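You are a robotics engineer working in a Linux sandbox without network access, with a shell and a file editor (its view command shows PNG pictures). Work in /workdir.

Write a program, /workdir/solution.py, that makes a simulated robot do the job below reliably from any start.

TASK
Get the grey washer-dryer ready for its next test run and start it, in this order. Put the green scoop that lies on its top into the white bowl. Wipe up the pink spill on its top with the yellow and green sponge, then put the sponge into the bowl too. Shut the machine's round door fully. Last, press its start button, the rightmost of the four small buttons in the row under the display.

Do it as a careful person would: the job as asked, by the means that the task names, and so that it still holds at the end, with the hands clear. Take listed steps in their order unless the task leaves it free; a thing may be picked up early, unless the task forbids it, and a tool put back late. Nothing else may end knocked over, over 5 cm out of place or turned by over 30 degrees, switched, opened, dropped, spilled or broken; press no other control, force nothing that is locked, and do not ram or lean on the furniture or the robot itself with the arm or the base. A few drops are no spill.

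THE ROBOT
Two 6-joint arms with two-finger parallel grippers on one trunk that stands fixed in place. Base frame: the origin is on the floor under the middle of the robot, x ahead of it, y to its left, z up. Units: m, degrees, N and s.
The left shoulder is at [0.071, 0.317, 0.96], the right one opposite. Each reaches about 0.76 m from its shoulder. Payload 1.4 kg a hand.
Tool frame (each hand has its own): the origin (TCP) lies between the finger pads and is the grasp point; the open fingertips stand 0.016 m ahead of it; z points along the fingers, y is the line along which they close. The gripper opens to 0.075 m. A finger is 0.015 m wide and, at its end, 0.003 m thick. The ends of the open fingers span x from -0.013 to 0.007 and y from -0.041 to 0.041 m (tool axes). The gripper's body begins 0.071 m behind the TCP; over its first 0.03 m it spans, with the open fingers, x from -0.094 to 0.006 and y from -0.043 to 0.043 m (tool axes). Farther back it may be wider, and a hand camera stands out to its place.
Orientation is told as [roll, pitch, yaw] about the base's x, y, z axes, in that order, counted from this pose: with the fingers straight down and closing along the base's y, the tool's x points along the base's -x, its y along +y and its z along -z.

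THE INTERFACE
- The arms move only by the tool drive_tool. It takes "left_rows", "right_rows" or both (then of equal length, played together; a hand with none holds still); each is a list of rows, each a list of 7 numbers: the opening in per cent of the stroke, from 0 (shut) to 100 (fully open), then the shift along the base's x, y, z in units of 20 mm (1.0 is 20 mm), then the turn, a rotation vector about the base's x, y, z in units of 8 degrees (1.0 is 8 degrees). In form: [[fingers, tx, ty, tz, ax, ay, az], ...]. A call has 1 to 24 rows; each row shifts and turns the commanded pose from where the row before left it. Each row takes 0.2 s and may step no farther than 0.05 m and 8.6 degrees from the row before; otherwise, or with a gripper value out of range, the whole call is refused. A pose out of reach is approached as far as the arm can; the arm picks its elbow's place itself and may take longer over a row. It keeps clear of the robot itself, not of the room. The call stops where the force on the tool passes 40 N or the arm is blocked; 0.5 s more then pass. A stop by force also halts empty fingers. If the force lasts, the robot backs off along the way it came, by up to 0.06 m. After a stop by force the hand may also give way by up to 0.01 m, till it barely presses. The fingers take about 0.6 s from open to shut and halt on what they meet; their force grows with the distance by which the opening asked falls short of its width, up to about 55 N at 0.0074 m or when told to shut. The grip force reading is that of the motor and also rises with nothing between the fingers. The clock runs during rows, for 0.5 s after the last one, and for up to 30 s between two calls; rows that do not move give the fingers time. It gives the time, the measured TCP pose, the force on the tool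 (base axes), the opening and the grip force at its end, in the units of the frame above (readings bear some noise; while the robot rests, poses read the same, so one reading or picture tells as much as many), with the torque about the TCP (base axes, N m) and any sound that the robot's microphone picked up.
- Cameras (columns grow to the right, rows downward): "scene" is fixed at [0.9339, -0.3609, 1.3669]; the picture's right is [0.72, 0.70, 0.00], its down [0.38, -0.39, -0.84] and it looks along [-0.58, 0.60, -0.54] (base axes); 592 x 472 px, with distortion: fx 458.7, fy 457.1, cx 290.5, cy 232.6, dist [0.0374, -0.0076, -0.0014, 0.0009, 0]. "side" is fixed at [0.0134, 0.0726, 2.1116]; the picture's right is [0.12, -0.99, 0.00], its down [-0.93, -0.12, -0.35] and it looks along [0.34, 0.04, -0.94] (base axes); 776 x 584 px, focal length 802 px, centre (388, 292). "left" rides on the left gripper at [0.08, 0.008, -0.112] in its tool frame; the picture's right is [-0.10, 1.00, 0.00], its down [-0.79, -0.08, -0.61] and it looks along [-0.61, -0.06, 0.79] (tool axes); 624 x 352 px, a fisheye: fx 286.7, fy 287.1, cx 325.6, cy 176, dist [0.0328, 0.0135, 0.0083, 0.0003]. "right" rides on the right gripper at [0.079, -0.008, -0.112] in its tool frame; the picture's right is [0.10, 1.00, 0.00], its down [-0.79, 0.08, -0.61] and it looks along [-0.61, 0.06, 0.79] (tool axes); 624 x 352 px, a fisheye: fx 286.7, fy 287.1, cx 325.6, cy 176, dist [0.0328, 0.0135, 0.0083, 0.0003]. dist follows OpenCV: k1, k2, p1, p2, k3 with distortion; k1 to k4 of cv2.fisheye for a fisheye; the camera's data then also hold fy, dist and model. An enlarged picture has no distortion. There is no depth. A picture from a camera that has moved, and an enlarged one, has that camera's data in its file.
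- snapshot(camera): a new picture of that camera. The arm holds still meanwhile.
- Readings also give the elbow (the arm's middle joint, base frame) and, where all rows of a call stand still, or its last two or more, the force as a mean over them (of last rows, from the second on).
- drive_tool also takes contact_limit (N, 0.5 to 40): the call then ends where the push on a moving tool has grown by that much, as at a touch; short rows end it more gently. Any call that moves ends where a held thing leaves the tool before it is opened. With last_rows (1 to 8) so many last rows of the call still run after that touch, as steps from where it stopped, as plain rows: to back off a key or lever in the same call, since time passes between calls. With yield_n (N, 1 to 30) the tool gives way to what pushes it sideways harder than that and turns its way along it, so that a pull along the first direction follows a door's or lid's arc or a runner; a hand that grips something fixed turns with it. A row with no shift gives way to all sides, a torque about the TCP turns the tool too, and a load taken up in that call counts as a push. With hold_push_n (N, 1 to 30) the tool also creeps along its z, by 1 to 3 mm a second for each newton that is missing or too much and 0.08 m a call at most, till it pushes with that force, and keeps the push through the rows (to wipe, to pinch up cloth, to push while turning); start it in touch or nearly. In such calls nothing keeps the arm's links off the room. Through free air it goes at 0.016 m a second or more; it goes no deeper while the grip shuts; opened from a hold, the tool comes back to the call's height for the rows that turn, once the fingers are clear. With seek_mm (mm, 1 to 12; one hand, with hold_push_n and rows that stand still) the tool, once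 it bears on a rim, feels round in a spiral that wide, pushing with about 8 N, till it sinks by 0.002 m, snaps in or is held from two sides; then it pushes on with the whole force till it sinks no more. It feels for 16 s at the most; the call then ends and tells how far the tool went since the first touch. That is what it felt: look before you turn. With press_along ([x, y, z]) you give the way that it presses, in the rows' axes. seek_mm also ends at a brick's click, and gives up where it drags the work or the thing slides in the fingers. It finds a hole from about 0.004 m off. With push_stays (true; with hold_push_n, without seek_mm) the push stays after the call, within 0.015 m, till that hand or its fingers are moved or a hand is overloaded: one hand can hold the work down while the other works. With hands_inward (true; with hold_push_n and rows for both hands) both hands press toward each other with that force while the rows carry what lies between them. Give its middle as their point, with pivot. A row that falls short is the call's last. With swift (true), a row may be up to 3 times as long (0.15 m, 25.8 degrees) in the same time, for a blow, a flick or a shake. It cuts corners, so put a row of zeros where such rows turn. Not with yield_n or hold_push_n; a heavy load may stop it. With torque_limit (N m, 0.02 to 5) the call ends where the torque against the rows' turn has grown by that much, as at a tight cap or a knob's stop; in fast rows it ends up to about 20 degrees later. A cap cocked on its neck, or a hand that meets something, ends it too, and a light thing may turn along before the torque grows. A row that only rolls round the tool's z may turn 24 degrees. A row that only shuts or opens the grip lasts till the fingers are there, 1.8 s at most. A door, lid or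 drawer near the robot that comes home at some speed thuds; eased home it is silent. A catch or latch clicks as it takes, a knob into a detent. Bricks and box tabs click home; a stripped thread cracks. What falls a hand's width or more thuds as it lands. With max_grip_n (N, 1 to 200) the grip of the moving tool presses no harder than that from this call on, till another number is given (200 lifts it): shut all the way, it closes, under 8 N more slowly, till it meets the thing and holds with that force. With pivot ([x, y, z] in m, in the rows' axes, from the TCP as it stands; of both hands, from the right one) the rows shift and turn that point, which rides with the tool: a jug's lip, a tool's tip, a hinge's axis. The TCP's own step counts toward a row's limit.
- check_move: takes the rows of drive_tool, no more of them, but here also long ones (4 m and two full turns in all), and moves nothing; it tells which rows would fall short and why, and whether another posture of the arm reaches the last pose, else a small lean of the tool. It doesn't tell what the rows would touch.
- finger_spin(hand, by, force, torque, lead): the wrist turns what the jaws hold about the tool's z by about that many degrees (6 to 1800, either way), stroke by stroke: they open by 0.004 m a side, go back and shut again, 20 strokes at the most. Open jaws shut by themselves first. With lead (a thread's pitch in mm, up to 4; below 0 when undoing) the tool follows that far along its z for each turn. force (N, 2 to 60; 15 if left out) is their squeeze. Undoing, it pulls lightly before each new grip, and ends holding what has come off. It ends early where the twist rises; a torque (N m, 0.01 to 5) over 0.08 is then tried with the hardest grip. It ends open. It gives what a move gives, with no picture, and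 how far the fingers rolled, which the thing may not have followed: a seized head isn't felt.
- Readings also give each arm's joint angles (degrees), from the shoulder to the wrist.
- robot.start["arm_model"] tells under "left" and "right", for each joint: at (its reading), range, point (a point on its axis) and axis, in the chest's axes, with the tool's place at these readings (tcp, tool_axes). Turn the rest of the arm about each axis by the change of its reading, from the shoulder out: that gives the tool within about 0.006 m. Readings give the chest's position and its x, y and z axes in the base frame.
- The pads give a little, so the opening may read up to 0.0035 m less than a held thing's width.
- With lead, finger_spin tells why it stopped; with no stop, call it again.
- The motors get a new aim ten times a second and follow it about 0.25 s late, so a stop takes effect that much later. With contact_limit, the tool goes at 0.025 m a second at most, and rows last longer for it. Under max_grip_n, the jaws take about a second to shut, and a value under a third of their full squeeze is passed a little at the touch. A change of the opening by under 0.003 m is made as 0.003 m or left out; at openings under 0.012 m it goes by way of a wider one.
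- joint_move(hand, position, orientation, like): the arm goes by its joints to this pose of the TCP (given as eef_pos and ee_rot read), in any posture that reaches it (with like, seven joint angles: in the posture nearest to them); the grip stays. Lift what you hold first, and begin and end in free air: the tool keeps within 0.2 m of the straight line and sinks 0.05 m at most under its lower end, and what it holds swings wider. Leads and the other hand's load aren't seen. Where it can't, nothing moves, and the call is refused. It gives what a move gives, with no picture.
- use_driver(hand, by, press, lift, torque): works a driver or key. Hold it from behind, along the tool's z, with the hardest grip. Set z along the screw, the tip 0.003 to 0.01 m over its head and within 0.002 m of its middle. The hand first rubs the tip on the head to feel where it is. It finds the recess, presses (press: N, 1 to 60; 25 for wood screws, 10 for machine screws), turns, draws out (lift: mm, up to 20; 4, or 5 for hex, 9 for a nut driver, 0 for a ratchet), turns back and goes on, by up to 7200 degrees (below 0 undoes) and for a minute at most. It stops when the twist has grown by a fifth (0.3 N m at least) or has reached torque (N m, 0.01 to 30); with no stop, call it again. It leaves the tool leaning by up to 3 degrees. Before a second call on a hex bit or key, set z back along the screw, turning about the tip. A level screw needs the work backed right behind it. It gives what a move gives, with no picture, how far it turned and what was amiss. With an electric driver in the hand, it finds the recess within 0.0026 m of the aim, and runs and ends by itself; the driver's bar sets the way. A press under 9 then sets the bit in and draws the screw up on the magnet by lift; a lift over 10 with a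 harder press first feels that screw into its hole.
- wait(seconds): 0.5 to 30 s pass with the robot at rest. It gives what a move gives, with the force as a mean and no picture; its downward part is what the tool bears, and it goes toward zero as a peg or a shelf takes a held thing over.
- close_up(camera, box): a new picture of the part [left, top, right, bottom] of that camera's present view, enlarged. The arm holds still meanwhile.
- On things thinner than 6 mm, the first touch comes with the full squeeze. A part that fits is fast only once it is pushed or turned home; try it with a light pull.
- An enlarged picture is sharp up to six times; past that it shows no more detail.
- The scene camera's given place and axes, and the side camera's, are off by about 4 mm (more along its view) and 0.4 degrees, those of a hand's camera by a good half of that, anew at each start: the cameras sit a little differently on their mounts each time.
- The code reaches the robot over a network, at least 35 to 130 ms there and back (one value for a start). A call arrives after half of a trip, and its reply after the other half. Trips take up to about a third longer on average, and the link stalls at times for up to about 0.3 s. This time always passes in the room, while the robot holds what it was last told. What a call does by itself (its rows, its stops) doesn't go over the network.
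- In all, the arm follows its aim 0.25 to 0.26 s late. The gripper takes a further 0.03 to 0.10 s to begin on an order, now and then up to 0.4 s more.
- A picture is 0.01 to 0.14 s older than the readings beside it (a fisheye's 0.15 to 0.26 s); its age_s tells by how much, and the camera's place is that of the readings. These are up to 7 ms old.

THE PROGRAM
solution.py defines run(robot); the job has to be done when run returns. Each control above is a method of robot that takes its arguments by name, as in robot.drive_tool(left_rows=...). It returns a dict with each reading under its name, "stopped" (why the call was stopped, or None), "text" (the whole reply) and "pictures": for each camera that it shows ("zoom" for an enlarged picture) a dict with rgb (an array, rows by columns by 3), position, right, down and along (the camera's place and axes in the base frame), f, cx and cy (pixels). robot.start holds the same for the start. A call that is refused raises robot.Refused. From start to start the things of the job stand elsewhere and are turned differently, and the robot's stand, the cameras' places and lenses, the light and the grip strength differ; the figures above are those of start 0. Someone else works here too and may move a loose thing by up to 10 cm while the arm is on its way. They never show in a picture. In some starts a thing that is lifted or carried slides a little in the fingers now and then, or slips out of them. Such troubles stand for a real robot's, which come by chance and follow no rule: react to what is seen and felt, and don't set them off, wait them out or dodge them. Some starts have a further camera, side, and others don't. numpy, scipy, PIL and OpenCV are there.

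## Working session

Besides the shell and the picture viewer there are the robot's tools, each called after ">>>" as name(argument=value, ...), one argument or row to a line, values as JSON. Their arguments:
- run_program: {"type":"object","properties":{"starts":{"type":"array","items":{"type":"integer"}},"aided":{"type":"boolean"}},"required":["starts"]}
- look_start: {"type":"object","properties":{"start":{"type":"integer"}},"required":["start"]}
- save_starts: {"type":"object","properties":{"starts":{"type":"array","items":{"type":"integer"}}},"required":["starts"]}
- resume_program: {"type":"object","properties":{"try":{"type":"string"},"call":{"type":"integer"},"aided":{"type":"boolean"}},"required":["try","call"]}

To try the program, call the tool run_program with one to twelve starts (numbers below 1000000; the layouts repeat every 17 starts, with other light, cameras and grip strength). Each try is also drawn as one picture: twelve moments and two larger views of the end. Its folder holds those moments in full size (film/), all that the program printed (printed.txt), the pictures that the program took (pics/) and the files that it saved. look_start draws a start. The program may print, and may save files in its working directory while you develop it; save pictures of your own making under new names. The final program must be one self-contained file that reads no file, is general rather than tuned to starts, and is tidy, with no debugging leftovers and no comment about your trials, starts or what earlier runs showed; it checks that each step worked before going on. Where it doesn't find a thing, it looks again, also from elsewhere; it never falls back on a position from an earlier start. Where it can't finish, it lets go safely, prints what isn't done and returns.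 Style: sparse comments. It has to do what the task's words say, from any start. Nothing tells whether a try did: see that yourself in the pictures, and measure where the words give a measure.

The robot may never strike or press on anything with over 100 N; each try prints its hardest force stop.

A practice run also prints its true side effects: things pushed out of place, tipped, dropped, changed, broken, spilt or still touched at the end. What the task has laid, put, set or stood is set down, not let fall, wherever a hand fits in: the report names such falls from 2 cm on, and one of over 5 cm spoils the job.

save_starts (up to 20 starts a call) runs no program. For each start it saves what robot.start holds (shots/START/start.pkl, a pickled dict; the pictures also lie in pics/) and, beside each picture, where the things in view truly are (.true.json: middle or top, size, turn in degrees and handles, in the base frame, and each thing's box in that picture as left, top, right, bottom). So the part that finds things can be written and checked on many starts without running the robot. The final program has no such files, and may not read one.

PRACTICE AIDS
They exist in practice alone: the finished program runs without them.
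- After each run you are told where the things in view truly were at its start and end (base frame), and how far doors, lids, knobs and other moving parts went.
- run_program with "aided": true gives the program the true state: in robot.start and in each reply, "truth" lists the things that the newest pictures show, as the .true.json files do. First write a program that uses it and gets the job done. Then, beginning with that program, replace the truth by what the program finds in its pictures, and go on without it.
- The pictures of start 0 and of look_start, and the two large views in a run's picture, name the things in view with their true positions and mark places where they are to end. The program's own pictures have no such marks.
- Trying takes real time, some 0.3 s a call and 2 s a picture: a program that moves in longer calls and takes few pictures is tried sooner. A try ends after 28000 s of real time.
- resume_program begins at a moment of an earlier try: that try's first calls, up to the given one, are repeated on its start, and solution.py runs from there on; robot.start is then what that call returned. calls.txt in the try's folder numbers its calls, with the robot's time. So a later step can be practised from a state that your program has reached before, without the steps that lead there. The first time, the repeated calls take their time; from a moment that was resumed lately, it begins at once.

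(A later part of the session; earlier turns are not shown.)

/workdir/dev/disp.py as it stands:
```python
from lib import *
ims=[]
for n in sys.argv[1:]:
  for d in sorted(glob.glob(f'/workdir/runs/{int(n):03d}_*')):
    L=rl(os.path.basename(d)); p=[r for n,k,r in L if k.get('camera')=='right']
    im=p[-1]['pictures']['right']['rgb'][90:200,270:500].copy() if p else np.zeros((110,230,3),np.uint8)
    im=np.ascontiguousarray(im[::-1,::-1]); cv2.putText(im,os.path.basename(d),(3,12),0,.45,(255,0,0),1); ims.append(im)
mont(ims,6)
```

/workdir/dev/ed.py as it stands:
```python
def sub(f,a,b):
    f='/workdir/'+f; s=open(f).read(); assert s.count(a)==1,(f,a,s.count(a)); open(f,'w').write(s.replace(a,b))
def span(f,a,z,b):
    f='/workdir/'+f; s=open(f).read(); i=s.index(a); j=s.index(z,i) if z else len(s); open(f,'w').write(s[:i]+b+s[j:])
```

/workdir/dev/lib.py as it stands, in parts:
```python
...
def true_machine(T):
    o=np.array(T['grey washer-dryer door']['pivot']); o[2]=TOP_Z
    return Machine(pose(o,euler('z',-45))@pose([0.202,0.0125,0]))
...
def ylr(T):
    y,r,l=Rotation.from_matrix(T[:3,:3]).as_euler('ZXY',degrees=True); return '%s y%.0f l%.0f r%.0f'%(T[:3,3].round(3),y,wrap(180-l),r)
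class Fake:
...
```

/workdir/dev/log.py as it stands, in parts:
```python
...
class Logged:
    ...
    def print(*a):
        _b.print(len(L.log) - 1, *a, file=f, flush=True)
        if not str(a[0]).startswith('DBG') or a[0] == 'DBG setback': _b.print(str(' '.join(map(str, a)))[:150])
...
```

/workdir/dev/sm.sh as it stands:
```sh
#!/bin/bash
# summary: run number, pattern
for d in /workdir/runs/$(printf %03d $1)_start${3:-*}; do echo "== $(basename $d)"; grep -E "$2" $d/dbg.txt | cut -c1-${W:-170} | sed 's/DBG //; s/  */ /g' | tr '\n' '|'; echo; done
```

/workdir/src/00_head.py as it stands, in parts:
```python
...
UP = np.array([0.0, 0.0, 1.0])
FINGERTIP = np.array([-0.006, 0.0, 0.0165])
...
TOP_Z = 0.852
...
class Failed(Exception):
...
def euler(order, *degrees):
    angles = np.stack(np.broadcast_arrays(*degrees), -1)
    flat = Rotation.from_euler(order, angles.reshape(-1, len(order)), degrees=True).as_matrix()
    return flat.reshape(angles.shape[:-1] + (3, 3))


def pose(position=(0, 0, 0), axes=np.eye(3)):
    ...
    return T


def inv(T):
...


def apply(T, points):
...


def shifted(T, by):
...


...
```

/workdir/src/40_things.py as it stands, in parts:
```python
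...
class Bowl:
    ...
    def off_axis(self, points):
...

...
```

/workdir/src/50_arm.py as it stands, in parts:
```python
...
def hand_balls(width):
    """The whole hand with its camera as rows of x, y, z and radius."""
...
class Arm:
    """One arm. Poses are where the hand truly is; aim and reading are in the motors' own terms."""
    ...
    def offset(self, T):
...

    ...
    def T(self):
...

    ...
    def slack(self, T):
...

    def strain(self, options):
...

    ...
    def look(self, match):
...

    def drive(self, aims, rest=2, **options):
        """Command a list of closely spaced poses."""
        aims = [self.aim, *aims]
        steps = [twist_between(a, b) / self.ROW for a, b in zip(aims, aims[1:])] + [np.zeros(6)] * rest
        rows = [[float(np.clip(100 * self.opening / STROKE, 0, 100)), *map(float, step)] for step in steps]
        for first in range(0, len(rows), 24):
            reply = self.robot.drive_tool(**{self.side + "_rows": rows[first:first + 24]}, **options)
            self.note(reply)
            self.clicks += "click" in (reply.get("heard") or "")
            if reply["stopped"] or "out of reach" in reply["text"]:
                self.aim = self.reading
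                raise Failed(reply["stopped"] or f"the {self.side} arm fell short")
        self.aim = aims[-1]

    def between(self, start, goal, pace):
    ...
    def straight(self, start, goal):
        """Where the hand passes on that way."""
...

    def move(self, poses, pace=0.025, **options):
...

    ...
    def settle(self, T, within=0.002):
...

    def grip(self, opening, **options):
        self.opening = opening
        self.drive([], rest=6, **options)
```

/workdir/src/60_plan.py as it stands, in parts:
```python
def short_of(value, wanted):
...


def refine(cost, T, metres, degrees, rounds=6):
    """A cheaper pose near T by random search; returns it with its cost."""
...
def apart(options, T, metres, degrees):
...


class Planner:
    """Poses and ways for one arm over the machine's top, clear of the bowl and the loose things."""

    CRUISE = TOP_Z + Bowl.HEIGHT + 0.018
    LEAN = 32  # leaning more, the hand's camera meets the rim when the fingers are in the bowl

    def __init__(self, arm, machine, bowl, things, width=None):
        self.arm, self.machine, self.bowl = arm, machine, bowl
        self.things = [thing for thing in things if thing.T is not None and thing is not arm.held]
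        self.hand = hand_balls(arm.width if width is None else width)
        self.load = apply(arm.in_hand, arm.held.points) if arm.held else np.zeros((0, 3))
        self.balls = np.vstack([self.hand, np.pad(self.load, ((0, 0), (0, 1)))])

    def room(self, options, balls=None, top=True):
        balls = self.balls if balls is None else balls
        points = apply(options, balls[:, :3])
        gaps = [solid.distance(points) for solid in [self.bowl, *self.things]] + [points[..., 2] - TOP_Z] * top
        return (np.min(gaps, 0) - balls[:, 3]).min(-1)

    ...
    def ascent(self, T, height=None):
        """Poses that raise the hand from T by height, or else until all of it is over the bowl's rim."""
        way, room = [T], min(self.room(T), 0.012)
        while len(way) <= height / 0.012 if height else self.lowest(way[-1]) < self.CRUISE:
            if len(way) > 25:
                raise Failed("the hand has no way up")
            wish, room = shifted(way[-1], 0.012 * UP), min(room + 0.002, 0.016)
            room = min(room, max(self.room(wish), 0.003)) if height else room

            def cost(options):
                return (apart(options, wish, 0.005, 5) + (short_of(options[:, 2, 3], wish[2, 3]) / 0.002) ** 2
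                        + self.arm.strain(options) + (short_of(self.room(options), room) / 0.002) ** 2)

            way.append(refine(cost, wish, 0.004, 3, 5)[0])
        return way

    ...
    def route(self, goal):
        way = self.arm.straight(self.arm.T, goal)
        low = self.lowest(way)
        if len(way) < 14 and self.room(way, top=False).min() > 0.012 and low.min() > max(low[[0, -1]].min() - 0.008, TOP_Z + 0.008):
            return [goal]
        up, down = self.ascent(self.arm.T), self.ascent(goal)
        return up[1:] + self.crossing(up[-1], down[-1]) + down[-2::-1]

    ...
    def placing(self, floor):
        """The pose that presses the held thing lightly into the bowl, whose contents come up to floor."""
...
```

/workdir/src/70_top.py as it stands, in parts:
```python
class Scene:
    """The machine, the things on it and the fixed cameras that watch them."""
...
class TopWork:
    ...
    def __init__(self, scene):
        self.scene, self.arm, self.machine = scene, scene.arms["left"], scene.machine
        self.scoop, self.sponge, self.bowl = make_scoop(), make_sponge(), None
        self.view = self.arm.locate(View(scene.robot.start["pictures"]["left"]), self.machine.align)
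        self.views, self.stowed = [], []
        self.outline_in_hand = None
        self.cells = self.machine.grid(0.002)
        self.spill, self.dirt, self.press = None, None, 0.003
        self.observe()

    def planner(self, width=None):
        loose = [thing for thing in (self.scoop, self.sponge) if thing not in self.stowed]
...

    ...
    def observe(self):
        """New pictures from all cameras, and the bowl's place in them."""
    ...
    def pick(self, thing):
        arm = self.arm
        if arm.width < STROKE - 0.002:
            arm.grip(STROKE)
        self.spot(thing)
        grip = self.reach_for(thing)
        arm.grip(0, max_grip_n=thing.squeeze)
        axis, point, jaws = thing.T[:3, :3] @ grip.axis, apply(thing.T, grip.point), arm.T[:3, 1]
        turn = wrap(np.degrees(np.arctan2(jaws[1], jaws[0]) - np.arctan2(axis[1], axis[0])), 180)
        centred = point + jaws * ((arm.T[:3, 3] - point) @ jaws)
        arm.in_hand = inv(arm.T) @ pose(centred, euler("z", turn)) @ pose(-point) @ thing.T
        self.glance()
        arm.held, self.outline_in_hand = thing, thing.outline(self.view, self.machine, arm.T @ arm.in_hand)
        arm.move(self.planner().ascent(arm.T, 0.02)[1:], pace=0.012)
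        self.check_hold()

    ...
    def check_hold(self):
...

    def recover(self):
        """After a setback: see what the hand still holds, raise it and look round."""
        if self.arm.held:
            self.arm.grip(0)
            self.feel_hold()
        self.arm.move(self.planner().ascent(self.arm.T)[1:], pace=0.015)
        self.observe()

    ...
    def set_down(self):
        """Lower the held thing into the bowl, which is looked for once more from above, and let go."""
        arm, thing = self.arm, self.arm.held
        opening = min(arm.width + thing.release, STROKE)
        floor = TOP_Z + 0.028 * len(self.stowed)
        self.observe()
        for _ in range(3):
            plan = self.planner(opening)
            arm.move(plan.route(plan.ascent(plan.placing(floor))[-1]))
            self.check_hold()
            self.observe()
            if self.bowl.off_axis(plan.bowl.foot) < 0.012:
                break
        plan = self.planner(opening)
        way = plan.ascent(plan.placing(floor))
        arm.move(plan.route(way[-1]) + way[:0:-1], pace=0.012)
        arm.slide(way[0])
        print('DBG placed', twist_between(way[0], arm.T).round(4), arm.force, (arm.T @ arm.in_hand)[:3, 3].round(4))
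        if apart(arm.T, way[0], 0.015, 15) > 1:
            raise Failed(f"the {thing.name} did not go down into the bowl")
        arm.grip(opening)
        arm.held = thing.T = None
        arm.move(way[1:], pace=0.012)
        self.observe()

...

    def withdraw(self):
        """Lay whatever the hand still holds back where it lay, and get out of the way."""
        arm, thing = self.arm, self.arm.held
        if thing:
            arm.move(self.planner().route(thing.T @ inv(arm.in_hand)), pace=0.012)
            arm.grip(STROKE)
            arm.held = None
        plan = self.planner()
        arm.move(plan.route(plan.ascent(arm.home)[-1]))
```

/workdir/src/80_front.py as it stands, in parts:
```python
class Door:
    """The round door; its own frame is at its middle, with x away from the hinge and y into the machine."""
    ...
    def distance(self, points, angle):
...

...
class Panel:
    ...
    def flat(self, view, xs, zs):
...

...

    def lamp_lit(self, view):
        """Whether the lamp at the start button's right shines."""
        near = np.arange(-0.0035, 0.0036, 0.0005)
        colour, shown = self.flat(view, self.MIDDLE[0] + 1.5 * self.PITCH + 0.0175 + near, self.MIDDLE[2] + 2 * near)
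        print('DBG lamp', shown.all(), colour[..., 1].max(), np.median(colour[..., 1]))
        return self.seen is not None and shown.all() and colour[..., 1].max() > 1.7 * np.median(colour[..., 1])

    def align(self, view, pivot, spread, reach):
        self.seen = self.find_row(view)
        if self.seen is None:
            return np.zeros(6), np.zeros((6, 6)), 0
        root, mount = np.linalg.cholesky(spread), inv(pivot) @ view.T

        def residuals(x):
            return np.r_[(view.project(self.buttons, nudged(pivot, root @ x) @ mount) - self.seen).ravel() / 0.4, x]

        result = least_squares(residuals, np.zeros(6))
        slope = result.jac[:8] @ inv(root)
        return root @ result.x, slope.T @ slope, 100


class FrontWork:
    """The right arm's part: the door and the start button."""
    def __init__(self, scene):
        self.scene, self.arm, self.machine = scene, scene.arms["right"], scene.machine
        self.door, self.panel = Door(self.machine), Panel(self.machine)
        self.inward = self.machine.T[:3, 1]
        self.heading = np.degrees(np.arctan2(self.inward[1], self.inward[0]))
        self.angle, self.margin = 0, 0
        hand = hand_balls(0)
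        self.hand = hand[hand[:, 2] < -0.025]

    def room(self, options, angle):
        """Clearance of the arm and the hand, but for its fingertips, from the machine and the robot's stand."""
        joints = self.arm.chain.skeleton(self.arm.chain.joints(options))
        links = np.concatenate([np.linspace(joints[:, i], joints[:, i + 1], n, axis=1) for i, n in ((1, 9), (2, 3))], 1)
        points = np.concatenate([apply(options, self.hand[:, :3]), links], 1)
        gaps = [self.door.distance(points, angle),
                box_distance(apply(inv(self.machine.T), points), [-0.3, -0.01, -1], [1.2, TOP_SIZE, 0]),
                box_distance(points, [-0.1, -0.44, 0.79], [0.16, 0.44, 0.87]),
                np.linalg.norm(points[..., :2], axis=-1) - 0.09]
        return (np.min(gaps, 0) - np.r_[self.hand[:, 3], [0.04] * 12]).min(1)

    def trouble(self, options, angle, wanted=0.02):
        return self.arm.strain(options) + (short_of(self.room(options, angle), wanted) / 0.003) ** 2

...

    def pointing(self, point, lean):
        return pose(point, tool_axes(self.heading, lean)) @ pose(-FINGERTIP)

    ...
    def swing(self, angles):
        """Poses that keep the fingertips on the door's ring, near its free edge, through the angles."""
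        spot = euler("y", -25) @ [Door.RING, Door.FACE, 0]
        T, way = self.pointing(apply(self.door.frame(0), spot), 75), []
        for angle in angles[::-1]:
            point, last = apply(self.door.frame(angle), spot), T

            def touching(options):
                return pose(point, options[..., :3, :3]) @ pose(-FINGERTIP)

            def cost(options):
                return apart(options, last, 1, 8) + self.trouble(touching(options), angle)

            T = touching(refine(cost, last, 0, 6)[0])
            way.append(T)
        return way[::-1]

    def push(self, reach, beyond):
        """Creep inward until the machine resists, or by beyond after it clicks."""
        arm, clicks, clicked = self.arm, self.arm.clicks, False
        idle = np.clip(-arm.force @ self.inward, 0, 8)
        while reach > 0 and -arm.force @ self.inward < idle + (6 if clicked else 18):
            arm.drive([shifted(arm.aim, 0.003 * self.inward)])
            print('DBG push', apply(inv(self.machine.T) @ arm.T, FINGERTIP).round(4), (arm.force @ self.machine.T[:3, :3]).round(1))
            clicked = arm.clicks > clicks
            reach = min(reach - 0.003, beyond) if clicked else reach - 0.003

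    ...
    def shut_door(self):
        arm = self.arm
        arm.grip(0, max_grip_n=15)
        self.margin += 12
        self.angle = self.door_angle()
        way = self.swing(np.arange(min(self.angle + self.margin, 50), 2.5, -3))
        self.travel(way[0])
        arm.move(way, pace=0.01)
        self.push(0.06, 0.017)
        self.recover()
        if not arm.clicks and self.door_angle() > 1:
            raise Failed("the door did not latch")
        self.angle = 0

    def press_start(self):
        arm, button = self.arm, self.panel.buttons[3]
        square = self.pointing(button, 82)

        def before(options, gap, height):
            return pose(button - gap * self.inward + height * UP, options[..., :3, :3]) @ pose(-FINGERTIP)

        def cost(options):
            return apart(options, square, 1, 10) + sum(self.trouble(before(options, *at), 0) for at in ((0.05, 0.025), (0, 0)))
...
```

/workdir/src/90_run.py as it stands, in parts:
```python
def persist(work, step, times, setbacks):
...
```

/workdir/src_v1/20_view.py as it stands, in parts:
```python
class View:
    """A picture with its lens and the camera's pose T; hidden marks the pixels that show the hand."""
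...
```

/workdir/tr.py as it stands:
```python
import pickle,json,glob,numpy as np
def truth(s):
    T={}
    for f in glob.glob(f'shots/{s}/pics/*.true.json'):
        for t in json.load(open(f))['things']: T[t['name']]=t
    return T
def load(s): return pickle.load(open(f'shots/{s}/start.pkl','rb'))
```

View /workdir/pics/m.png

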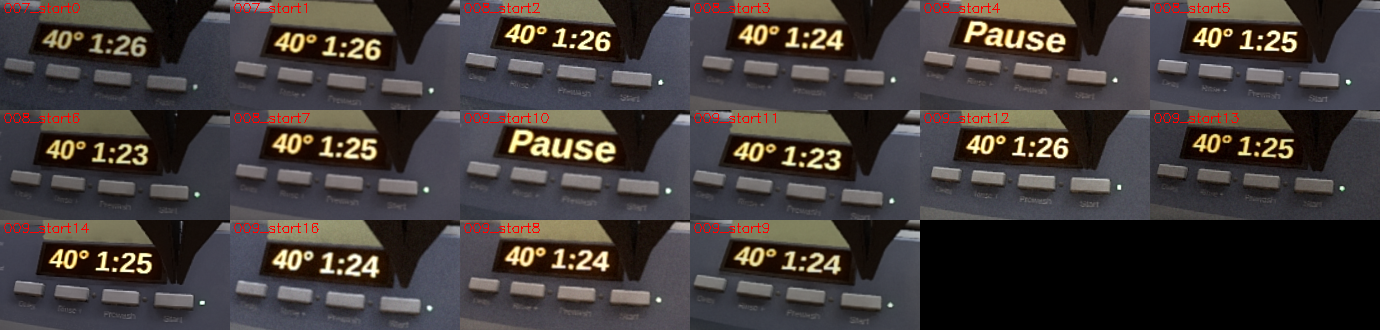

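```bash
cd /workdir && cat > dev/b7.py <<'EOF'
from lib import *
src=open('src/80_front.py').read()
for ang in (-10,-25,-40,-55):
  exec(src.replace('euler("y", -25)',f'euler("y", {ang})'))
  for s in (3,2,0,1):
    st=load(s); sc=Scene.__new__(Scene); sc.robot=Fake(st); sc.arms={'right':Arm(Fake(st),'right')}; sc.machine=true_machine(truth(s)); fw=FrontWork(sc)
    A=np.arange(35,0,-3.); way=fw.swing(A)
    print(ang,s,ylr(way[0]),'|',ylr(way[3]),'|',ylr(way[-1]),[int(1e3*fw.room(T[None],a)[0]) for T,a in zip(way,A)][::2],int(min(fw.arm.slack(T) for T in way)))
EOF
python3 dev/b7.py
```

```text
-10 3 [0.218 0.039 0.589] y35 l33 r46 | [0.272 0.051 0.587] y50 l51 r16 | [0.404 0.123 0.58 ] y45 l73 r0 [7, 4, 8, 13, 18, 21] 5
-10 2 [0.286 0.04  0.587] y54 l50 r2 | [0.34  0.052 0.584] y44 l62 r-0 | [0.475 0.123 0.58 ] y45 l75 r0 [3, 12, 16, 18, 20, 24] 6
-10 0 [ 0.285 -0.03   0.588] y42 l48 r15 | [ 0.338 -0.016  0.586] y32 l56 r4 | [0.475 0.052 0.58 ] y45 l73 r0 [2, 8, 14, 18, 18, 20] 5
-10 1 [0.319 0.006 0.586] y45 l56 r4 | [0.373 0.02  0.584] y35 l62 r-13 | [0.51  0.088 0.58 ] y45 l75 r0 [9, 14, 19, 18, 20, 24] 5
-25 3 [0.216 0.052 0.632] y37 l30 r40 | [0.269 0.062 0.628] y57 l54 r23 | [0.395 0.132 0.622] y45 l74 r-0 [13, 14, 16, 19, 19, 28] 10
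-25 2 [0.286 0.052 0.629] y60 l53 r7 | [0.337 0.064 0.626] y49 l61 r2 | [0.466 0.132 0.622] y45 l75 r0 [12, 18, 20, 25, 30, 32] 11
-25 0 [ 0.287 -0.02   0.629] y63 l52 r6 | [ 0.338 -0.008  0.627] y50 l57 r7 | [0.466 0.061 0.623] y45 l73 r0 [12, 15, 17, 19, 24, 28] 7
-25 1 [0.318 0.018 0.627] y51 l57 r7 | [0.371 0.03  0.626] y46 l61 r-0 | [0.501 0.097 0.622] y45 l75 r0 [16, 18, 21, 25, 30, 32] 8
-40 3 [0.214 0.075 0.67 ] y57 l35 r25 | [0.264 0.083 0.665] y67 l57 r18 | [0.379 0.15  0.659] y45 l75 r0 [15, 17, 19, 19, 19, 19] 11
-40 2 [0.282 0.075 0.666] y59 l52 r14 | [0.33  0.085 0.663] y52 l63 r5 | [0.45  0.15  0.659] y45 l75 r0 [18, 19, 19, 29, 33, 33] 11
-40 0 [0.282 0.004 0.667] y58 l49 r13 | [0.329 0.015 0.665] y49 l56 r2 | [0.45  0.079 0.66 ] y45 l74 r0 [18, 19, 19, 25, 27, 30] 11
-40 1 [0.315 0.041 0.665] y53 l55 r6 | [0.363 0.052 0.663] y45 l64 r-0 | [0.485 0.115 0.659] y45 l75 r0 [19, 19, 28, 30, 33, 33] 11
-55 3 [0.208 0.108 0.7  ] y48 l30 r29 | [0.253 0.115 0.696] y62 l51 r20 | [0.358 0.173 0.69 ] y48 l73 r2 [13, 17, 19, 19, 19, 19] 18
-55 2 [0.276 0.107 0.696] y55 l51 r15 | [0.32  0.115 0.692] y57 l65 r7 | [0.428 0.173 0.689] y45 l75 r0 [17, 19, 19, 19, 33, 34] 11
-55 0 [0.275 0.037 0.698] y53 l45 r11 | [0.32  0.045 0.694] y53 l57 r6 | [0.428 0.102 0.689] y45 l75 r0 [18, 19, 19, 22, 32, 33] 11
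-55 1 [0.31  0.072 0.694] y55 l58 r8 | [0.353 0.082 0.691] y47 l67 r1 | [0.463 0.138 0.689] y45 l75 r0 [19, 19, 23, 35, 36, 34] 11
```

```bash
cd /workdir/dev && python3 - <<'EOF'
from ed import *
f='/workdir/src/60_plan.py'
sub('src/60_plan.py','''    CRUISE = TOP_Z + Bowl.HEIGHT + 0.018
''','')
s=open(f).read().replace('self.CRUISE','self.cruise'); open(f,'w').write(s)
sub('src/60_plan.py','''(0, 1)))])

    def room''','''(0, 1)))])
        # The soft arm sags, and a load may slide down in the fingers.
        self.cruise = TOP_Z + Bowl.HEIGHT + (0.055 if arm.held else 0.03)

    def room''')
sub('src/60_plan.py','''        if len(way) < 14 and self.room(way, top=False).min() > 0.012 and low.min() > max(low[[0, -1]].min() - 0.008, TOP_Z + 0.008):
''','''        room = min(self.room(shifted(way, -sag * UP), top=False).min() for sag in (0, 0.02))
        if len(way) < 14 and room > 0.012 and low.min() > max(low[[0, -1]].min() - 0.008, TOP_Z + 0.008):
''')
sub('src/70_top.py','ascent(arm.T, 0.02)[1:]','ascent(arm.T, 0.04)[1:]')
span('src/70_top.py','''        self.observe()
        for _ in range(3):
            plan = self.planner(opening)''','        plan = self.planner(opening)\n        way','''        arm.move(self.planner().ascent(arm.T)[1:], pace=0.015)
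        self.check_hold()
        self.observe()
        for _ in range(3):
            plan = self.planner(opening)
            arm.move(plan.route(plan.ascent(plan.placing(floor))[-1]))
            self.check_hold()
            self.observe()
            if self.bowl.off_axis(plan.bowl.foot) < 0.012:
                break
''')
sub('src/50_arm.py','''                self.aim = self.reading
                raise''','''                self.aim = self.reading
                if "contact_limit" in options:
                    return
                raise''')
sub('src/50_arm.py','''    def grip(''','''    def tap(self, direction, reach, newtons):
        """Press and come off in one call: a key that is held near its switching point may act twice."""
        way = [shifted(self.aim, depth * direction) for depth in np.arange(0.003, reach, 0.003)]
        back = [shifted(way[-1], -0.018 * direction), shifted(way[-1], 0.012 * UP - 0.03 * direction)]
        self.drive(way + back, rest=0, contact_limit=newtons, last_rows=len(back))

    def grip(''')
span('src/80_front.py','    def lamp_lit','    def align','''    def lamp_lit(self, view):
        """Whether the lamp at the start button's right shines."""
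        near = np.arange(-0.0035, 0.0036, 0.0005)
        green = self.flat(view, self.MIDDLE[0] + 1.5 * self.PITCH + 0.0175 + near, self.MIDDLE[2] + 2 * near)[0][..., 1]
        print('DBG lamp', round(green.max() / np.median(green), 1))
        return green.max() > 1.9 * np.median(green)

    def counting(self, views):
        """Whether the display's figures change between pictures taken from one place."""
        xs, zs = self.MIDDLE[0] + np.arange(-0.042, 0.042, 0.0005), self.MIDDLE[2] + np.arange(0.012, 0.036, 0.0005)
        glow = np.array([cv2.GaussianBlur(self.flat(view, xs, zs)[0][..., 1], (0, 0), 1.5) for view in views])
        glow /= np.percentile(glow, 97, axis=(1, 2), keepdims=True)
        print('DBG counting', np.ptp(glow, axis=0).max().round(2), (np.ptp(glow, axis=0) > 0.3).sum())
        return (np.ptp(glow, axis=0) > 0.3).sum() > 12

''')
sub('src/80_front.py','''        hand = hand_balls(0)
        self.hand = hand[hand[:, 2] < -0.025]

    def room(self, options, angle):
        """Clearance of the arm and the hand, but for its fingertips, from the machine and the robot's stand."""
''','''        self.hand, self.firmness = hand_balls(0), 6

    def room(self, options, angle, fingertips=False):
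        """Clearance of the arm and the hand from the machine and the robot's stand."""
        balls = self.hand[(self.hand[:, 2] < -0.025) | fingertips]
''')
sub('src/80_front.py','apply(options, self.hand[:, :3])','apply(options, balls[:, :3])')
sub('src/80_front.py','np.r_[self.hand[:, 3], ','np.r_[balls[:, 3], ')
span('src/80_front.py','    def trouble','    def pointing','''    def trouble(self, options, angle):
        return self.arm.strain(options) + (short_of(self.room(options, angle), 0.02) / 0.003) ** 2

    def route(self, start, goal, depth=3):
        """Poses that lead to goal, with the more room the farther they lie from its ends."""
        way = self.arm.straight(start, goal)
        room, steps = self.room(way, self.angle, True), np.arange(len(way))
        wanted = np.minimum(np.minimum(room[0] + 0.002 * steps, room[-1] + 0.002 * steps[::-1]), 0.04)
        if depth == 0 or (room - wanted).min() > -0.006:
            return [goal]
        tight = way[(room - wanted).argmin()]

        def cost(options):
            lack = short_of(self.room(options, self.angle, True), 0.045)
            return apart(options, tight, 0.03, 15) + self.arm.strain(options) + (lack / 0.004) ** 2

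        via = refine(cost, tight, 0.025, 8)[0]
        return self.route(start, via, depth - 1) + self.route(via, goal, depth - 1)

    def travel(self, goal):
        self.arm.move(self.route(self.arm.T, goal))

''')
sub('src/80_front.py','euler("y", -25) @ [Door.RING, Door.FACE, 0]','euler("y", -42) @ [Door.RING - 0.005, Door.FACE, 0]')
sub('src/80_front.py','self.margin += 12','self.margin += 11')
span('src/80_front.py','    def push(','    def recover','''    def push_home(self):
        """Creep inward until the door resists, or a little beyond the latch's click."""
        arm, reach = self.arm, 0.06
        idle = np.clip(-arm.force @ self.inward, 0, 8)
        while reach > 0 and -arm.force @ self.inward < idle + (6 if arm.clicks else 18):
            arm.drive([shifted(arm.aim, 0.004 * self.inward)])
            print('DBG push', apply(inv(self.machine.T) @ arm.T, FINGERTIP).round(4), (arm.force @ self.machine.T[:3, :3]).round(1))
            reach = min(reach - 0.004, 0.018) if arm.clicks else reach - 0.004

''')
sub('src/80_front.py','self.push(0.06, 0.017)','self.push_home()')
span('src/80_front.py','    def press_start','    def withdraw','''    def at_button(self, T, right, gap, up):
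        """Poses turned like T, with the fingertips that far from the start button."""
        point = self.panel.buttons[3] + self.machine.T[:3, :3] @ [right, -gap, up]
        return pose(point, T[..., :3, :3]) @ pose(-FINGERTIP)

    def look_at_panel(self, T, right, gap, heights):
        for height in heights:
            place = self.at_button(T, right, gap, height)
            self.travel(place)
            self.arm.settle(place, 0.003)
            view = self.arm.look(self.panel.align)
            print('DBG panel', self.panel.seen is not None, apply(inv(self.machine.T) @ self.arm.T, FINGERTIP).round(4), self.arm.offset(self.arm.reading).round(4))
            if self.panel.seen is not None:
                return view
        raise Failed("the row of buttons is not to be seen")

    def running(self, T):
        """A running machine counts down with its lamp lit; a paused one blinks, and its display stands still."""
        place, views = self.look_at_panel(T, 0.012, 0.035, (0.018, 0.026)).T, []
        for _ in range(3):
            self.scene.robot.wait(seconds=1.2)
            views.append(View(self.scene.robot.snapshot(camera="right")["pictures"]["right"]))
            views[-1].T = place
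        return self.panel.counting(views) and all(map(self.panel.lamp_lit, views))

    def press_start(self):
        arm, square = self.arm, self.pointing(self.panel.buttons[3], 82)

        def cost(options):
            near, far = self.at_button(options, 0, 0, 0), self.at_button(options, 0, 0.05, 0.025)
            return apart(options, square, 1, 10) + self.trouble(near, 0) + self.trouble(far, 0)

        T = refine(cost, square, 0, 6)[0]
        self.look_at_panel(T, 0.012, 0.05, (0.025, 0.04, 0.01, 0.055))
        if self.running(T):
            return
        self.look_at_panel(T, 0, 0.03, (0.016, 0.024))
        self.look_at_panel(T, 0, 0.018, (0.014, 0.02))
        arm.move([self.at_button(T, 0, 0.01, -0.002)], pace=0.005)
        arm.settle(self.at_button(T, 0, 0.01, -0.002), 0.0015)
        self.firmness += 4
        print('DBG tap from', apply(inv(self.machine.T) @ arm.T, FINGERTIP).round(4), (arm.force @ self.machine.T[:3, :3]).round(1))
        arm.tap(self.inward, 0.036, self.firmness)
        print('DBG tap to', apply(inv(self.machine.T) @ arm.T, FINGERTIP).round(4))
        if not self.running(T):
            raise Failed("the machine did not start")

''')
EOF
cat > ex4.py <<'EOF'
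def run(robot):
    front = FrontWork(Scene(robot))
    for step in (front.shut_door, front.press_start, front.withdraw):
        persist(front, step, 3, (Failed, robot.Refused))
EOF
cat > b8.py <<'EOF'
from lib import *
import time
for s in (3,2,0,1):
    st=load(s); sc=Scene.__new__(Scene); sc.robot=Fake(st); sc.arms={'right':Arm(Fake(st),'right')}; sc.machine=true_machine(truth(s)); fw=FrontWork(sc); fw.angle=23
    way=fw.swing(np.arange(34,2.5,-3.)); t=time.time(); R=[fw.arm.T]+fw.route(fw.arm.T,way[0]); W=np.concatenate([fw.arm.straight(a,b) for a,b in zip(R,R[1:])])
    hb=hand_balls(0); d=(fw.door.distance(apply(W,hb[:,:3]),25)-hb[:,3]).min(1)
    print(s,len(R),round(time.time()-t,1),[ylr(T) for T in R[1:]],'\n',' '.join('%.0f/%.0f'%(1e3*a,1e3*b) for a,b in zip(fw.room(W,25,True),d) if a<0.07))
EOF
cd ..; python3 dev/b8.py; ./mk.sh 1 dev/ex4.py
```

```text
3 3 0.2 ['[0.288 0.015 0.69 ] y43 l31 r30', '[0.217 0.084 0.671] y45 l33 r32'] 
 66/66 61/61 57/57 54/54 52/52 50/50 48/49 46/46 41/41 41/41 34/34 27/27 23/23 20/20 20/20 20/20 20/20 21/21 22/22 21/24 15/25
2 3 0.2 ['[0.339 0.019 0.681] y44 l42 r12', '[0.286 0.083 0.666] y56 l54 r15'] 
 69/69 63/63 58/58 53/53 50/50 46/46 44/44 43/43 42/42 42/42 39/39 36/36 36/36 32/32 29/29 26/26 26/26 28/28 29/29 32/32 31/34 27/37 22/40 18/43
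0 3 0.2 ['[ 0.337 -0.051  0.679] y40 l41 r14', '[0.286 0.012 0.667] y57 l52 r15'] 
 70/70 65/65 60/60 55/55 51/51 48/48 45/45 43/43 41/41 40/40 39/39 39/39 39/39 39/39 37/37 35/35 35/35 31/31 29/29 27/27 26/26 27/27 29/29 30/30 32/32 30/34 26/36 22/39 18/42
1 3 0.2 ['[ 0.364 -0.008  0.68 ] y43 l46 r3', '[0.319 0.049 0.666] y52 l57 r6'] 
 66/66 61/61 56/56 52/52 49/49 47/47 45/45 44/44 43/43 43/43 41/41 38/38 35/35 34/34 34/34 32/32 30/30 29/29 30/30 32/32 34/34 36/36 32/39 28/42 24/45 20/48
```

>>> run_program(
  starts=[4,10,7,14,17],
)

```text
start 4: the program ran to its end; ended at 89 s after 51 calls; force stops 0; side effects: sponge was laid on the spill, not wiped over it; picture: runs/010_start4/film.png
truly, at the start (base frame, m): powder scoop middle [0.651, 0.51, 0.866], turned -45.0 degrees; weighing bowl middle [0.626, 0.337, 0.902], turned -45.0 degrees; sponge middle [0.393, 0.528, 0.868]; grey washer-dryer door middle [0.338, 0.228, 0.552], turned to 25.0 degrees (shut 0.0, open 135.0); grey washer-dryer start button middle [0.44, 0.249, 0.784], slid to -0.0 (shut 0.0, open 0.002); grey washer-dryer program dial middle [0.312, 0.363, 0.797], turned to 45.0 degrees (shut 0.0, open 315.0); slim washer power button middle [-0.038, 0.781, 0.801], slid to -0.0 (shut 0.0, open 0.002); slim washer rinse plus button middle [-0.062, 0.805, 0.778], slid to -0.0 (shut 0.0, open 0.002); slim washer no spin button middle [-0.062, 0.805, 0.758], slid to -0.0 (shut 0.0, open 0.002); grey washer-dryer delay button middle [0.367, 0.321, 0.784], slid to -0.0 (shut 0.0, open 0.002); grey washer-dryer rinse plus button middle [0.392, 0.297, 0.784], slid to -0.0 (shut 0.0, open 0.002); masking tape strip middle [0.401, 0.289, 0.831], turned -45.0 degrees; grey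 washer-dryer prewash button middle [0.416, 0.273, 0.784], slid to -0.0 (shut 0.0, open 0.002); slim washer temperature dial middle [-0.149, 0.881, 0.762], turned to 30.0 degrees (shut -90.0, open 90.0)
truly, at the end (base frame, m): powder scoop middle [0.651, 0.51, 0.866], turned -45.0 degrees; weighing bowl middle [0.626, 0.337, 0.902], turned -45.0 degrees; sponge middle [0.393, 0.528, 0.868]; grey washer-dryer door middle [0.41, 0.281, 0.552], turned to -0.0 degrees (shut 0.0, open 135.0); grey washer-dryer start button middle [0.44, 0.249, 0.784], slid to -0.0 (shut 0.0, open 0.002); grey washer-dryer power button middle [0.28, 0.408, 0.817], slid to -0.0 (shut 0.0, open 0.002); slim washer power button middle [-0.038, 0.781, 0.801], slid to -0.0 (shut 0.0, open 0.002); grey washer-dryer program dial middle [0.312, 0.363, 0.797], turned to 45.0 degrees (shut 0.0, open 315.0); slim washer rinse plus button middle [-0.062, 0.805, 0.778], slid to -0.0 (shut 0.0, open 0.002); slim washer no spin button middle [-0.062, 0.805, 0.758], slid to -0.0 (shut 0.0, open 0.002); grey washer-dryer delay button middle [0.367, 0.321, 0.784], slid to -0.0 (shut 0.0, open 0.002); grey washer-dryer rinse plus button middle [0.392, 0.297, 0.784], slid to -0.0 (shut 0.0, open 0.002); masking tape strip middle [0.401, 0.289, 0.831], turned -45.0 degrees; grey washer-dryer prewash button middle [0.416, 0.273, 0.784], slid to -0.0 (shut 0.0, open 0.002); slim washer temperature dial middle [-0.149, 0.881, 0.762], turned to 30.0 degrees (shut -90.0, open 90.0)
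truly, parts that move: grey washer-dryer door turns from 0 (shut) to 135 (open) degrees: 25 at the start, -0 to 25 on the way, -0 at the end; grey washer-dryer start button slides from 0 (shut) to 2 (open) mm: -0 at the start, -0 to -0 on the way, -0 at the end; grey washer-dryer program dial turns from 0 (shut) to 315 (open) degrees: 45 at the start, 45 to 45 on the way, 45 at the end; slim washer power button slides from 0 (shut) to 2 (open) mm: -0 at the start, -0 to -0 on the way, -0 at the end; slim washer rinse plus button slides from 0 (shut) to 2 (open) mm: -0 at the start, -0 to -0 on the way, -0 at the end; slim washer no spin button slides from 0 (shut) to 2 (open) mm: -0 at the start, -0 to -0 on the way, -0 at the end; grey washer-dryer delay button slides from 0 (shut) to 2 (open) mm: -0 at the start, -0 to -0 on the way, -0 at the end; grey washer-dryer rinse plus button slides from 0 (shut) to 2 (open) mm: -0 at the start, -0 to -0 on the way, -0 at the end

start 10: the program ran to its end; ended at 94 s after 55 calls; force stops 0; side effects: sponge was laid on the spill, not wiped over it; picture: runs/010_start10/film.png
truly, at the start (base frame, m): powder scoop middle [0.687, 0.474, 0.866], turned -45.0 degrees; weighing bowl middle [0.662, 0.301, 0.902], turned -45.0 degrees; sponge middle [0.429, 0.492, 0.868]; grey washer-dryer door middle [0.373, 0.192, 0.552], turned to 25.0 degrees (shut 0.0, open 135.0); grey washer-dryer start button middle [0.475, 0.213, 0.784], slid to -0.0 (shut 0.0, open 0.002); grey washer-dryer power button middle [0.315, 0.373, 0.817], slid to -0.0 (shut 0.0, open 0.002); grey washer-dryer program dial middle [0.347, 0.327, 0.797], turned to 45.0 degrees (shut 0.0, open 315.0); grey washer-dryer delay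 button middle [0.403, 0.285, 0.784], slid to -0.0 (shut 0.0, open 0.002); grey washer-dryer rinse plus button middle [0.427, 0.261, 0.784], slid to -0.0 (shut 0.0, open 0.002); masking tape strip middle [0.436, 0.254, 0.831], turned -45.0 degrees; slim washer temperature dial middle [-0.113, 0.846, 0.762], turned to 30.0 degrees (shut -90.0, open 90.0); grey washer-dryer prewash button middle [0.451, 0.237, 0.784], slid to -0.0 (shut 0.0, open 0.002)
truly, at the end (base frame, m): powder scoop middle [0.687, 0.474, 0.866], turned -45.0 degrees; weighing bowl middle [0.662, 0.301, 0.902], turned -45.0 degrees; sponge middle [0.429, 0.492, 0.868]; grey washer-dryer door middle [0.445, 0.246, 0.552], turned to -0.0 degrees (shut 0.0, open 135.0); grey washer-dryer start button middle [0.475, 0.213, 0.784], slid to -0.0 (shut 0.0, open 0.002); grey washer-dryer power button middle [0.315, 0.373, 0.817], slid to -0.0 (shut 0.0, open 0.002); grey washer-dryer program dial middle [0.347, 0.327, 0.797], turned to 45.0 degrees (shut 0.0, open 315.0); grey washer-dryer delay button middle [0.403, 0.285, 0.784], slid to -0.0 (shut 0.0, open 0.002); grey washer-dryer rinse plus button middle [0.427, 0.261, 0.784], slid to -0.0 (shut 0.0, open 0.002); masking tape strip middle [0.436, 0.254, 0.831], turned -45.0 degrees; slim washer temperature dial middle [-0.113, 0.846, 0.762], turned to 30.0 degrees (shut -90.0, open 90.0); grey washer-dryer prewash button middle [0.451, 0.237, 0.784], slid to -0.0 (shut 0.0, open 0.002)
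truly, parts that move: grey washer-dryer door turns from 0 (shut) to 135 (open) degrees: 25 at the start, -0 to 25 on the way, -0 at the end; grey washer-dryer start button slides from 0 (shut) to 2 (open) mm: -0 at the start, -0 to -0 on the way, -0 at the end; grey washer-dryer power button slides from 0 (shut) to 2 (open) mm: -0 at the start, -0 to -0 on the way, -0 at the end; grey washer-dryer program dial turns from 0 (shut) to 315 (open) degrees: 45 at the start, 45 to 45 on the way, 45 at the end; grey washer-dryer delay button slides from 0 (shut) to 2 (open) mm: -0 at the start, -0 to -0 on the way, -0 at the end; grey washer-dryer rinse plus button slides from 0 (shut) to 2 (open) mm: -0 at the start, -0 to -0 on the way, -0 at the end; slim washer temperature dial turns from -90 (shut) to 90 (open) degrees: 30 at the start, 30 to 30 on the way, 30 at the end; grey washer-dryer prewash button slides from 0 (shut) to 2 (open) mm: -0 at the start, -0 to -0 on the way, -0 at the end

start 7: the program ran to its end; ended at 95 s after 55 calls; force stops 0; side effects: sponge was laid on the spill, not wiped over it; picture: runs/010_start7/film.png
truly, at the start (base frame, m): powder scoop middle [0.581, 0.51, 0.866], turned -45.0 degrees; weighing bowl middle [0.556, 0.337, 0.902], turned -45.0 degrees; sponge middle [0.322, 0.528, 0.868]; grey washer-dryer door middle [0.267, 0.228, 0.552], turned to 25.0 degrees (shut 0.0, open 135.0); grey washer-dryer start button middle [0.369, 0.249, 0.784], slid to -0.0 (shut 0.0, open 0.002); grey washer-dryer program dial middle [0.241, 0.363, 0.797], turned to 45.0 degrees (shut 0.0, open 315.0); grey washer-dryer delay button middle [0.297, 0.321, 0.784], slid to -0.0 (shut 0.0, open 0.002); masking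 tape strip middle [0.33, 0.289, 0.831], turned -45.0 degrees; grey washer-dryer prewash button middle [0.345, 0.273, 0.784], slid to -0.0 (shut 0.0, open 0.002)
truly, at the end (base frame, m): powder scoop middle [0.581, 0.51, 0.866], turned -45.0 degrees; weighing bowl middle [0.556, 0.337, 0.902], turned -45.0 degrees; sponge middle [0.322, 0.528, 0.868]; grey washer-dryer door middle [0.339, 0.281, 0.552], turned to -0.0 degrees (shut 0.0, open 135.0); grey washer-dryer start button middle [0.369, 0.249, 0.784], slid to -0.0 (shut 0.0, open 0.002); grey washer-dryer power button middle [0.209, 0.408, 0.817], slid to -0.0 (shut 0.0, open 0.002); grey washer-dryer program dial middle [0.241, 0.363, 0.797], turned to 45.0 degrees (shut 0.0, open 315.0); grey washer-dryer delay button middle [0.297, 0.321, 0.784], slid to -0.0 (shut 0.0, open 0.002); grey washer-dryer rinse plus button middle [0.321, 0.297, 0.784], slid to -0.0 (shut 0.0, open 0.002); masking tape strip middle [0.33, 0.289, 0.831], turned -45.0 degrees; grey washer-dryer prewash button middle [0.345, 0.273, 0.784], slid to -0.0 (shut 0.0, open 0.002)
truly, parts that move: grey washer-dryer door turns from 0 (shut) to 135 (open) degrees: 25 at the start, -0 to 25 on the way, -0 at the end; grey washer-dryer start button slides from 0 (shut) to 2 (open) mm: -0 at the start, -0 to -0 on the way, -0 at the end; grey washer-dryer program dial turns from 0 (shut) to 315 (open) degrees: 45 at the start, 45 to 45 on the way, 45 at the end; grey washer-dryer delay button slides from 0 (shut) to 2 (open) mm: -0 at the start, -0 to -0 on the way, -0 at the end; grey washer-dryer prewash button slides from 0 (shut) to 2 (open) mm: -0 at the start, -0 to -0 on the way, -0 at the end; grey washer-dryer power button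 slides from 0 (shut) to 2 (open) mm: -0 at the start, -0 to -0 on the way, -0 at the end; grey washer-dryer rinse plus button slides from 0 (shut) to 2 (open) mm: -0 at the start, -0 to -0 on the way, -0 at the end; grey washer-dryer drum light button slides from 0 (shut) to 2 (open) mm: -0 at the start, -0 to -0 on the way, -0 at the end

start 14: the program ran to its end; ended at 93 s after 52 calls; force stops 0; side effects: sponge was laid on the spill, not wiped over it; picture: runs/010_start14/film.png
truly, at the start (base frame, m): powder scoop middle [0.581, 0.51, 0.866], turned -45.0 degrees; weighing bowl middle [0.556, 0.337, 0.902], turned -45.0 degrees; sponge middle [0.322, 0.528, 0.868]; grey washer-dryer door middle [0.267, 0.228, 0.552], turned to 25.0 degrees (shut 0.0, open 135.0); grey washer-dryer program dial middle [0.241, 0.363, 0.797], turned to 45.0 degrees (shut 0.0, open 315.0); masking tape strip middle [0.33, 0.289, 0.831], turned -45.0 degrees
truly, at the end (base frame, m): powder scoop middle [0.581, 0.51, 0.866], turned -45.0 degrees; weighing bowl middle [0.556, 0.337, 0.902], turned -45.0 degrees; sponge middle [0.322, 0.528, 0.868]; grey washer-dryer door middle [0.339, 0.281, 0.552], turned to -0.0 degrees (shut 0.0, open 135.0); grey washer-dryer start button middle [0.369, 0.249, 0.784], slid to -0.0 (shut 0.0, open 0.002); grey washer-dryer power button middle [0.209, 0.408, 0.817], slid to -0.0 (shut 0.0, open 0.002); grey washer-dryer program dial middle [0.241, 0.363, 0.797], turned to 45.0 degrees (shut 0.0, open 315.0); grey washer-dryer delay button middle [0.297, 0.321, 0.784], slid to -0.0 (shut 0.0, open 0.002); grey washer-dryer rinse plus button middle [0.321, 0.297, 0.784], slid to -0.0 (shut 0.0, open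 0.002); masking tape strip middle [0.33, 0.289, 0.831], turned -45.0 degrees; grey washer-dryer prewash button middle [0.345, 0.273, 0.784], slid to -0.0 (shut 0.0, open 0.002)
truly, parts that move: grey washer-dryer door turns from 0 (shut) to 135 (open) degrees: 25 at the start, -0 to 25 on the way, -0 at the end; grey washer-dryer program dial turns from 0 (shut) to 315 (open) degrees: 45 at the start, 45 to 45 on the way, 45 at the end; grey washer-dryer start button slides from 0 (shut) to 2 (open) mm: -0 at the start, -0 to -0 on the way, -0 at the end; grey washer-dryer power button slides from 0 (shut) to 2 (open) mm: -0 at the start, -0 to -0 on the way, -0 at the end; grey washer-dryer delay button slides from 0 (shut) to 2 (open) mm: -0 at the start, -0 to -0 on the way, -0 at the end; grey washer-dryer rinse plus button slides from 0 (shut) to 2 (open) mm: -0 at the start, -0 to -0 on the way, -0 at the end; grey washer-dryer prewash button slides from 0 (shut) to 2 (open) mm: -0 at the start, -0 to -0 on the way, -0 at the end; grey washer-dryer drum light button slides from 0 (shut) to 2 (open) mm: -0 at the start, -0 to -0 on the way, -0 at the end

start 17: the program ran to its end; ended at 91 s after 55 calls; force stops 0; side effects: sponge was laid on the spill, not wiped over it; picture: runs/010_start17/film.png
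truly, at the start (base frame, m): powder scoop middle [0.651, 0.439, 0.866], turned -45.0 degrees; weighing bowl middle [0.626, 0.266, 0.902], turned -45.0 degrees; sponge middle [0.393, 0.457, 0.868]; grey washer-dryer door middle [0.338, 0.157, 0.552], turned to 25.0 degrees (shut 0.0, open 135.0); grey washer-dryer start button middle [0.44, 0.178, 0.784], slid to -0.0 (shut 0.0, open 0.002); slim washer power button middle [-0.038, 0.71, 0.801], slid to -0.0 (shut 0.0, open 0.002); slim washer rinse plus button middle [-0.062, 0.734, 0.778], slid to -0.0 (shut 0.0, open 0.002); grey washer-dryer program dial middle [0.312, 0.292, 0.797], turned to 45.0 degrees (shut 0.0, open 315.0); slim washer no spin button middle [-0.062, 0.734, 0.758], slid to -0.0 (shut 0.0, open 0.002); slim washer start button middle [-0.062, 0.734, 0.738], slid to -0.0 (shut 0.0, open 0.002); grey washer-dryer delay button middle [0.367, 0.25, 0.784], slid to -0.0 (shut 0.0, open 0.002); grey washer-dryer drum light button middle [0.527, 0.091, 0.814], slid to -0.0 (shut 0.0, open 0.002); grey washer-dryer rinse plus button middle [0.392, 0.226, 0.784], slid to -0.0 (shut 0.0, open 0.002); masking tape strip middle [0.401, 0.219, 0.831], turned -45.0 degrees; grey washer-dryer spin dial middle [0.486, 0.121, 0.796], turned to 30.0 degrees (shut -90.0, open 90.0); slim washer temperature dial middle [-0.149, 0.81, 0.762], turned to 30.0 degrees (shut -90.0, open 90.0)
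truly, at the end (base frame, m): powder scoop middle [0.651, 0.439, 0.866], turned -45.0 degrees; weighing bowl middle [0.626, 0.266, 0.902], turned -45.0 degrees; sponge middle [0.393, 0.457, 0.868]; grey washer-dryer door middle [0.41, 0.21, 0.552], turned to -0.0 degrees (shut 0.0, open 135.0); grey washer-dryer start button middle [0.44, 0.178, 0.784], slid to -0.0 (shut 0.0, open 0.002); grey washer-dryer power button middle [0.28, 0.338, 0.817], slid to -0.0 (shut 0.0, open 0.002); slim washer power button middle [-0.038, 0.71, 0.801], slid to -0.0 (shut 0.0, open 0.002); slim washer rinse plus button middle [-0.062, 0.734, 0.778], slid to -0.0 (shut 0.0, open 0.002); grey washer-dryer program dial middle [0.312, 0.292, 0.797], turned to 45.0 degrees (shut 0.0, open 315.0); slim washer no spin button middle [-0.062, 0.734, 0.758], slid to -0.0 (shut 0.0, open 0.002); slim washer start button middle [-0.062, 0.734, 0.738], slid to -0.0 (shut 0.0, open 0.002); grey washer-dryer delay button middle [0.367, 0.25, 0.784], slid to -0.0 (shut 0.0, open 0.002); grey washer-dryer rinse plus button middle [0.392, 0.226, 0.784], slid to -0.0 (shut 0.0, open 0.002); masking tape strip middle [0.401, 0.219, 0.831], turned -45.0 degrees; grey washer-dryer drum light button middle [0.527, 0.091, 0.814], slid to -0.0 (shut 0.0, open 0.002); slim washer temperature dial middle [-0.149, 0.81, 0.762], turned to 30.0 degrees (shut -90.0, open 90.0)
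truly, parts that move: grey washer-dryer door turns from 0 (shut) to 135 (open) degrees: 25 at the start, -0 to 25 on the way, -0 at the end; grey washer-dryer start button slides from 0 (shut) to 2 (open) mm: -0 at the start, -0 to -0 on the way, -0 at the end; slim washer power button slides from 0 (shut) to 2 (open) mm: -0 at the start, -0 to -0 on the way, -0 at the end; slim washer rinse plus button slides from 0 (shut) to 2 (open) mm: -0 at the start, -0 to -0 on the way, -0 at the end; grey washer-dryer program dial turns from 0 (shut) to 315 (open) degrees: 45 at the start, 45 to 45 on the way, 45 at the end; slim washer no spin button slides from 0 (shut) to 2 (open) mm: -0 at the start, -0 to -0 on the way, -0 at the end; slim washer start button slides from 0 (shut) to 2 (open) mm: -0 at the start, -0 to -0 on the way, -0 at the end; grey washer-dryer delay button slides from 0 (shut) to 2 (open) mm: -0 at the start, -0 to -0 on the way, -0 at the end
```

```bash
cd /workdir; W=330 dev/sm.sh 10 'panel|lamp|!!|count|tap|setb' 4;  dev/sm.sh 10 'lamp|count|tap|setb'; cat runs/010_start4/printed.txt; python3 dev/disp.py 10
```

```text
== 010_start4
9 !! {'heard': 'click'}|19 panel True [ 0.0495 -0.0531 -0.031 ] [-0.0083 0.0077 0.0122 0.0287 -0.0114 -0.023 ]|22 panel True [ 0.0569 -0.0394 -0.0482] [-0.0115 0.0083 0.0125 0.0296 -0.0092 -0.0362]|28 counting 0.12 0|31 panel True [ 0.052 -0.0317 -0.0541] [-0.008 0.0073 0.0126 0.0247 -0.0096 -0.0353]|34 panel True [ 0.0477 -0.021 -0.0542] [-0.0093 0.0074 0.0119 0.0263 -0.0117 -0.0335]|37 tap from [ 0.0477 -0.0124 -0.0714] [ 0.6 -2.4 1.5]|38 !! {'heard': 'click'}|38 tap to [ 0.0494 -0.0324 -0.0659]|42 panel True [ 0.0579 -0.038 -0.0481] [-0.0111 0.0088 0.0127 0.0306 -0.0141 -0.031 ]|48 counting 0.92 435|48 lamp 3.0|48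 lamp 3.1|48 lamp 3.0|
== 010_start10
33 counting 0.15 0|41 tap from [ 0.0484 -0.013 -0.0706] [-0.2 -4. 2.1]|42 tap to [ 0.0504 -0.0304 -0.0633]|52 counting 0.87 440|52 lamp 3.1|52 lamp 3.1|52 lamp 3.2|
== 010_start14
29 counting 0.12 0|38 tap from [ 0.0484 -0.0116 -0.0689] [ 1.1 -4.1 1.1]|39 tap to [ 0.0515 -0.0297 -0.0642]|49 counting 0.98 401|49 lamp 3.3|49 lamp 3.4|49 lamp 3.4|
== 010_start17
30 counting 0.21 0|40 tap from [ 0.0478 -0.0125 -0.0708] [ 1.1 -1.5 0.9]|41 tap to [ 0.0471 -0.0315 -0.0601]|52 counting 0.9 378|52 lamp 2.9|52 lamp 3.0|52 lamp 3.0|
== 010_start4
28 counting 0.12 0|37 tap from [ 0.0477 -0.0124 -0.0714] [ 0.6 -2.4 1.5]|38 tap to [ 0.0494 -0.0324 -0.0659]|48 counting 0.92 435|48 lamp 3.0|48 lamp 3.1|48 lamp 3.0|
== 010_start7
30 counting 0.13 0|40 tap from [ 0.0486 -0.0121 -0.0689] [ 0.4 -3.1 2.9]|41 tap to [ 0.0542 -0.0321 -0.0629]|52 counting 0.89 485|52 lamp 3.2|52 lamp 3.2|52 lamp 3.2|
```

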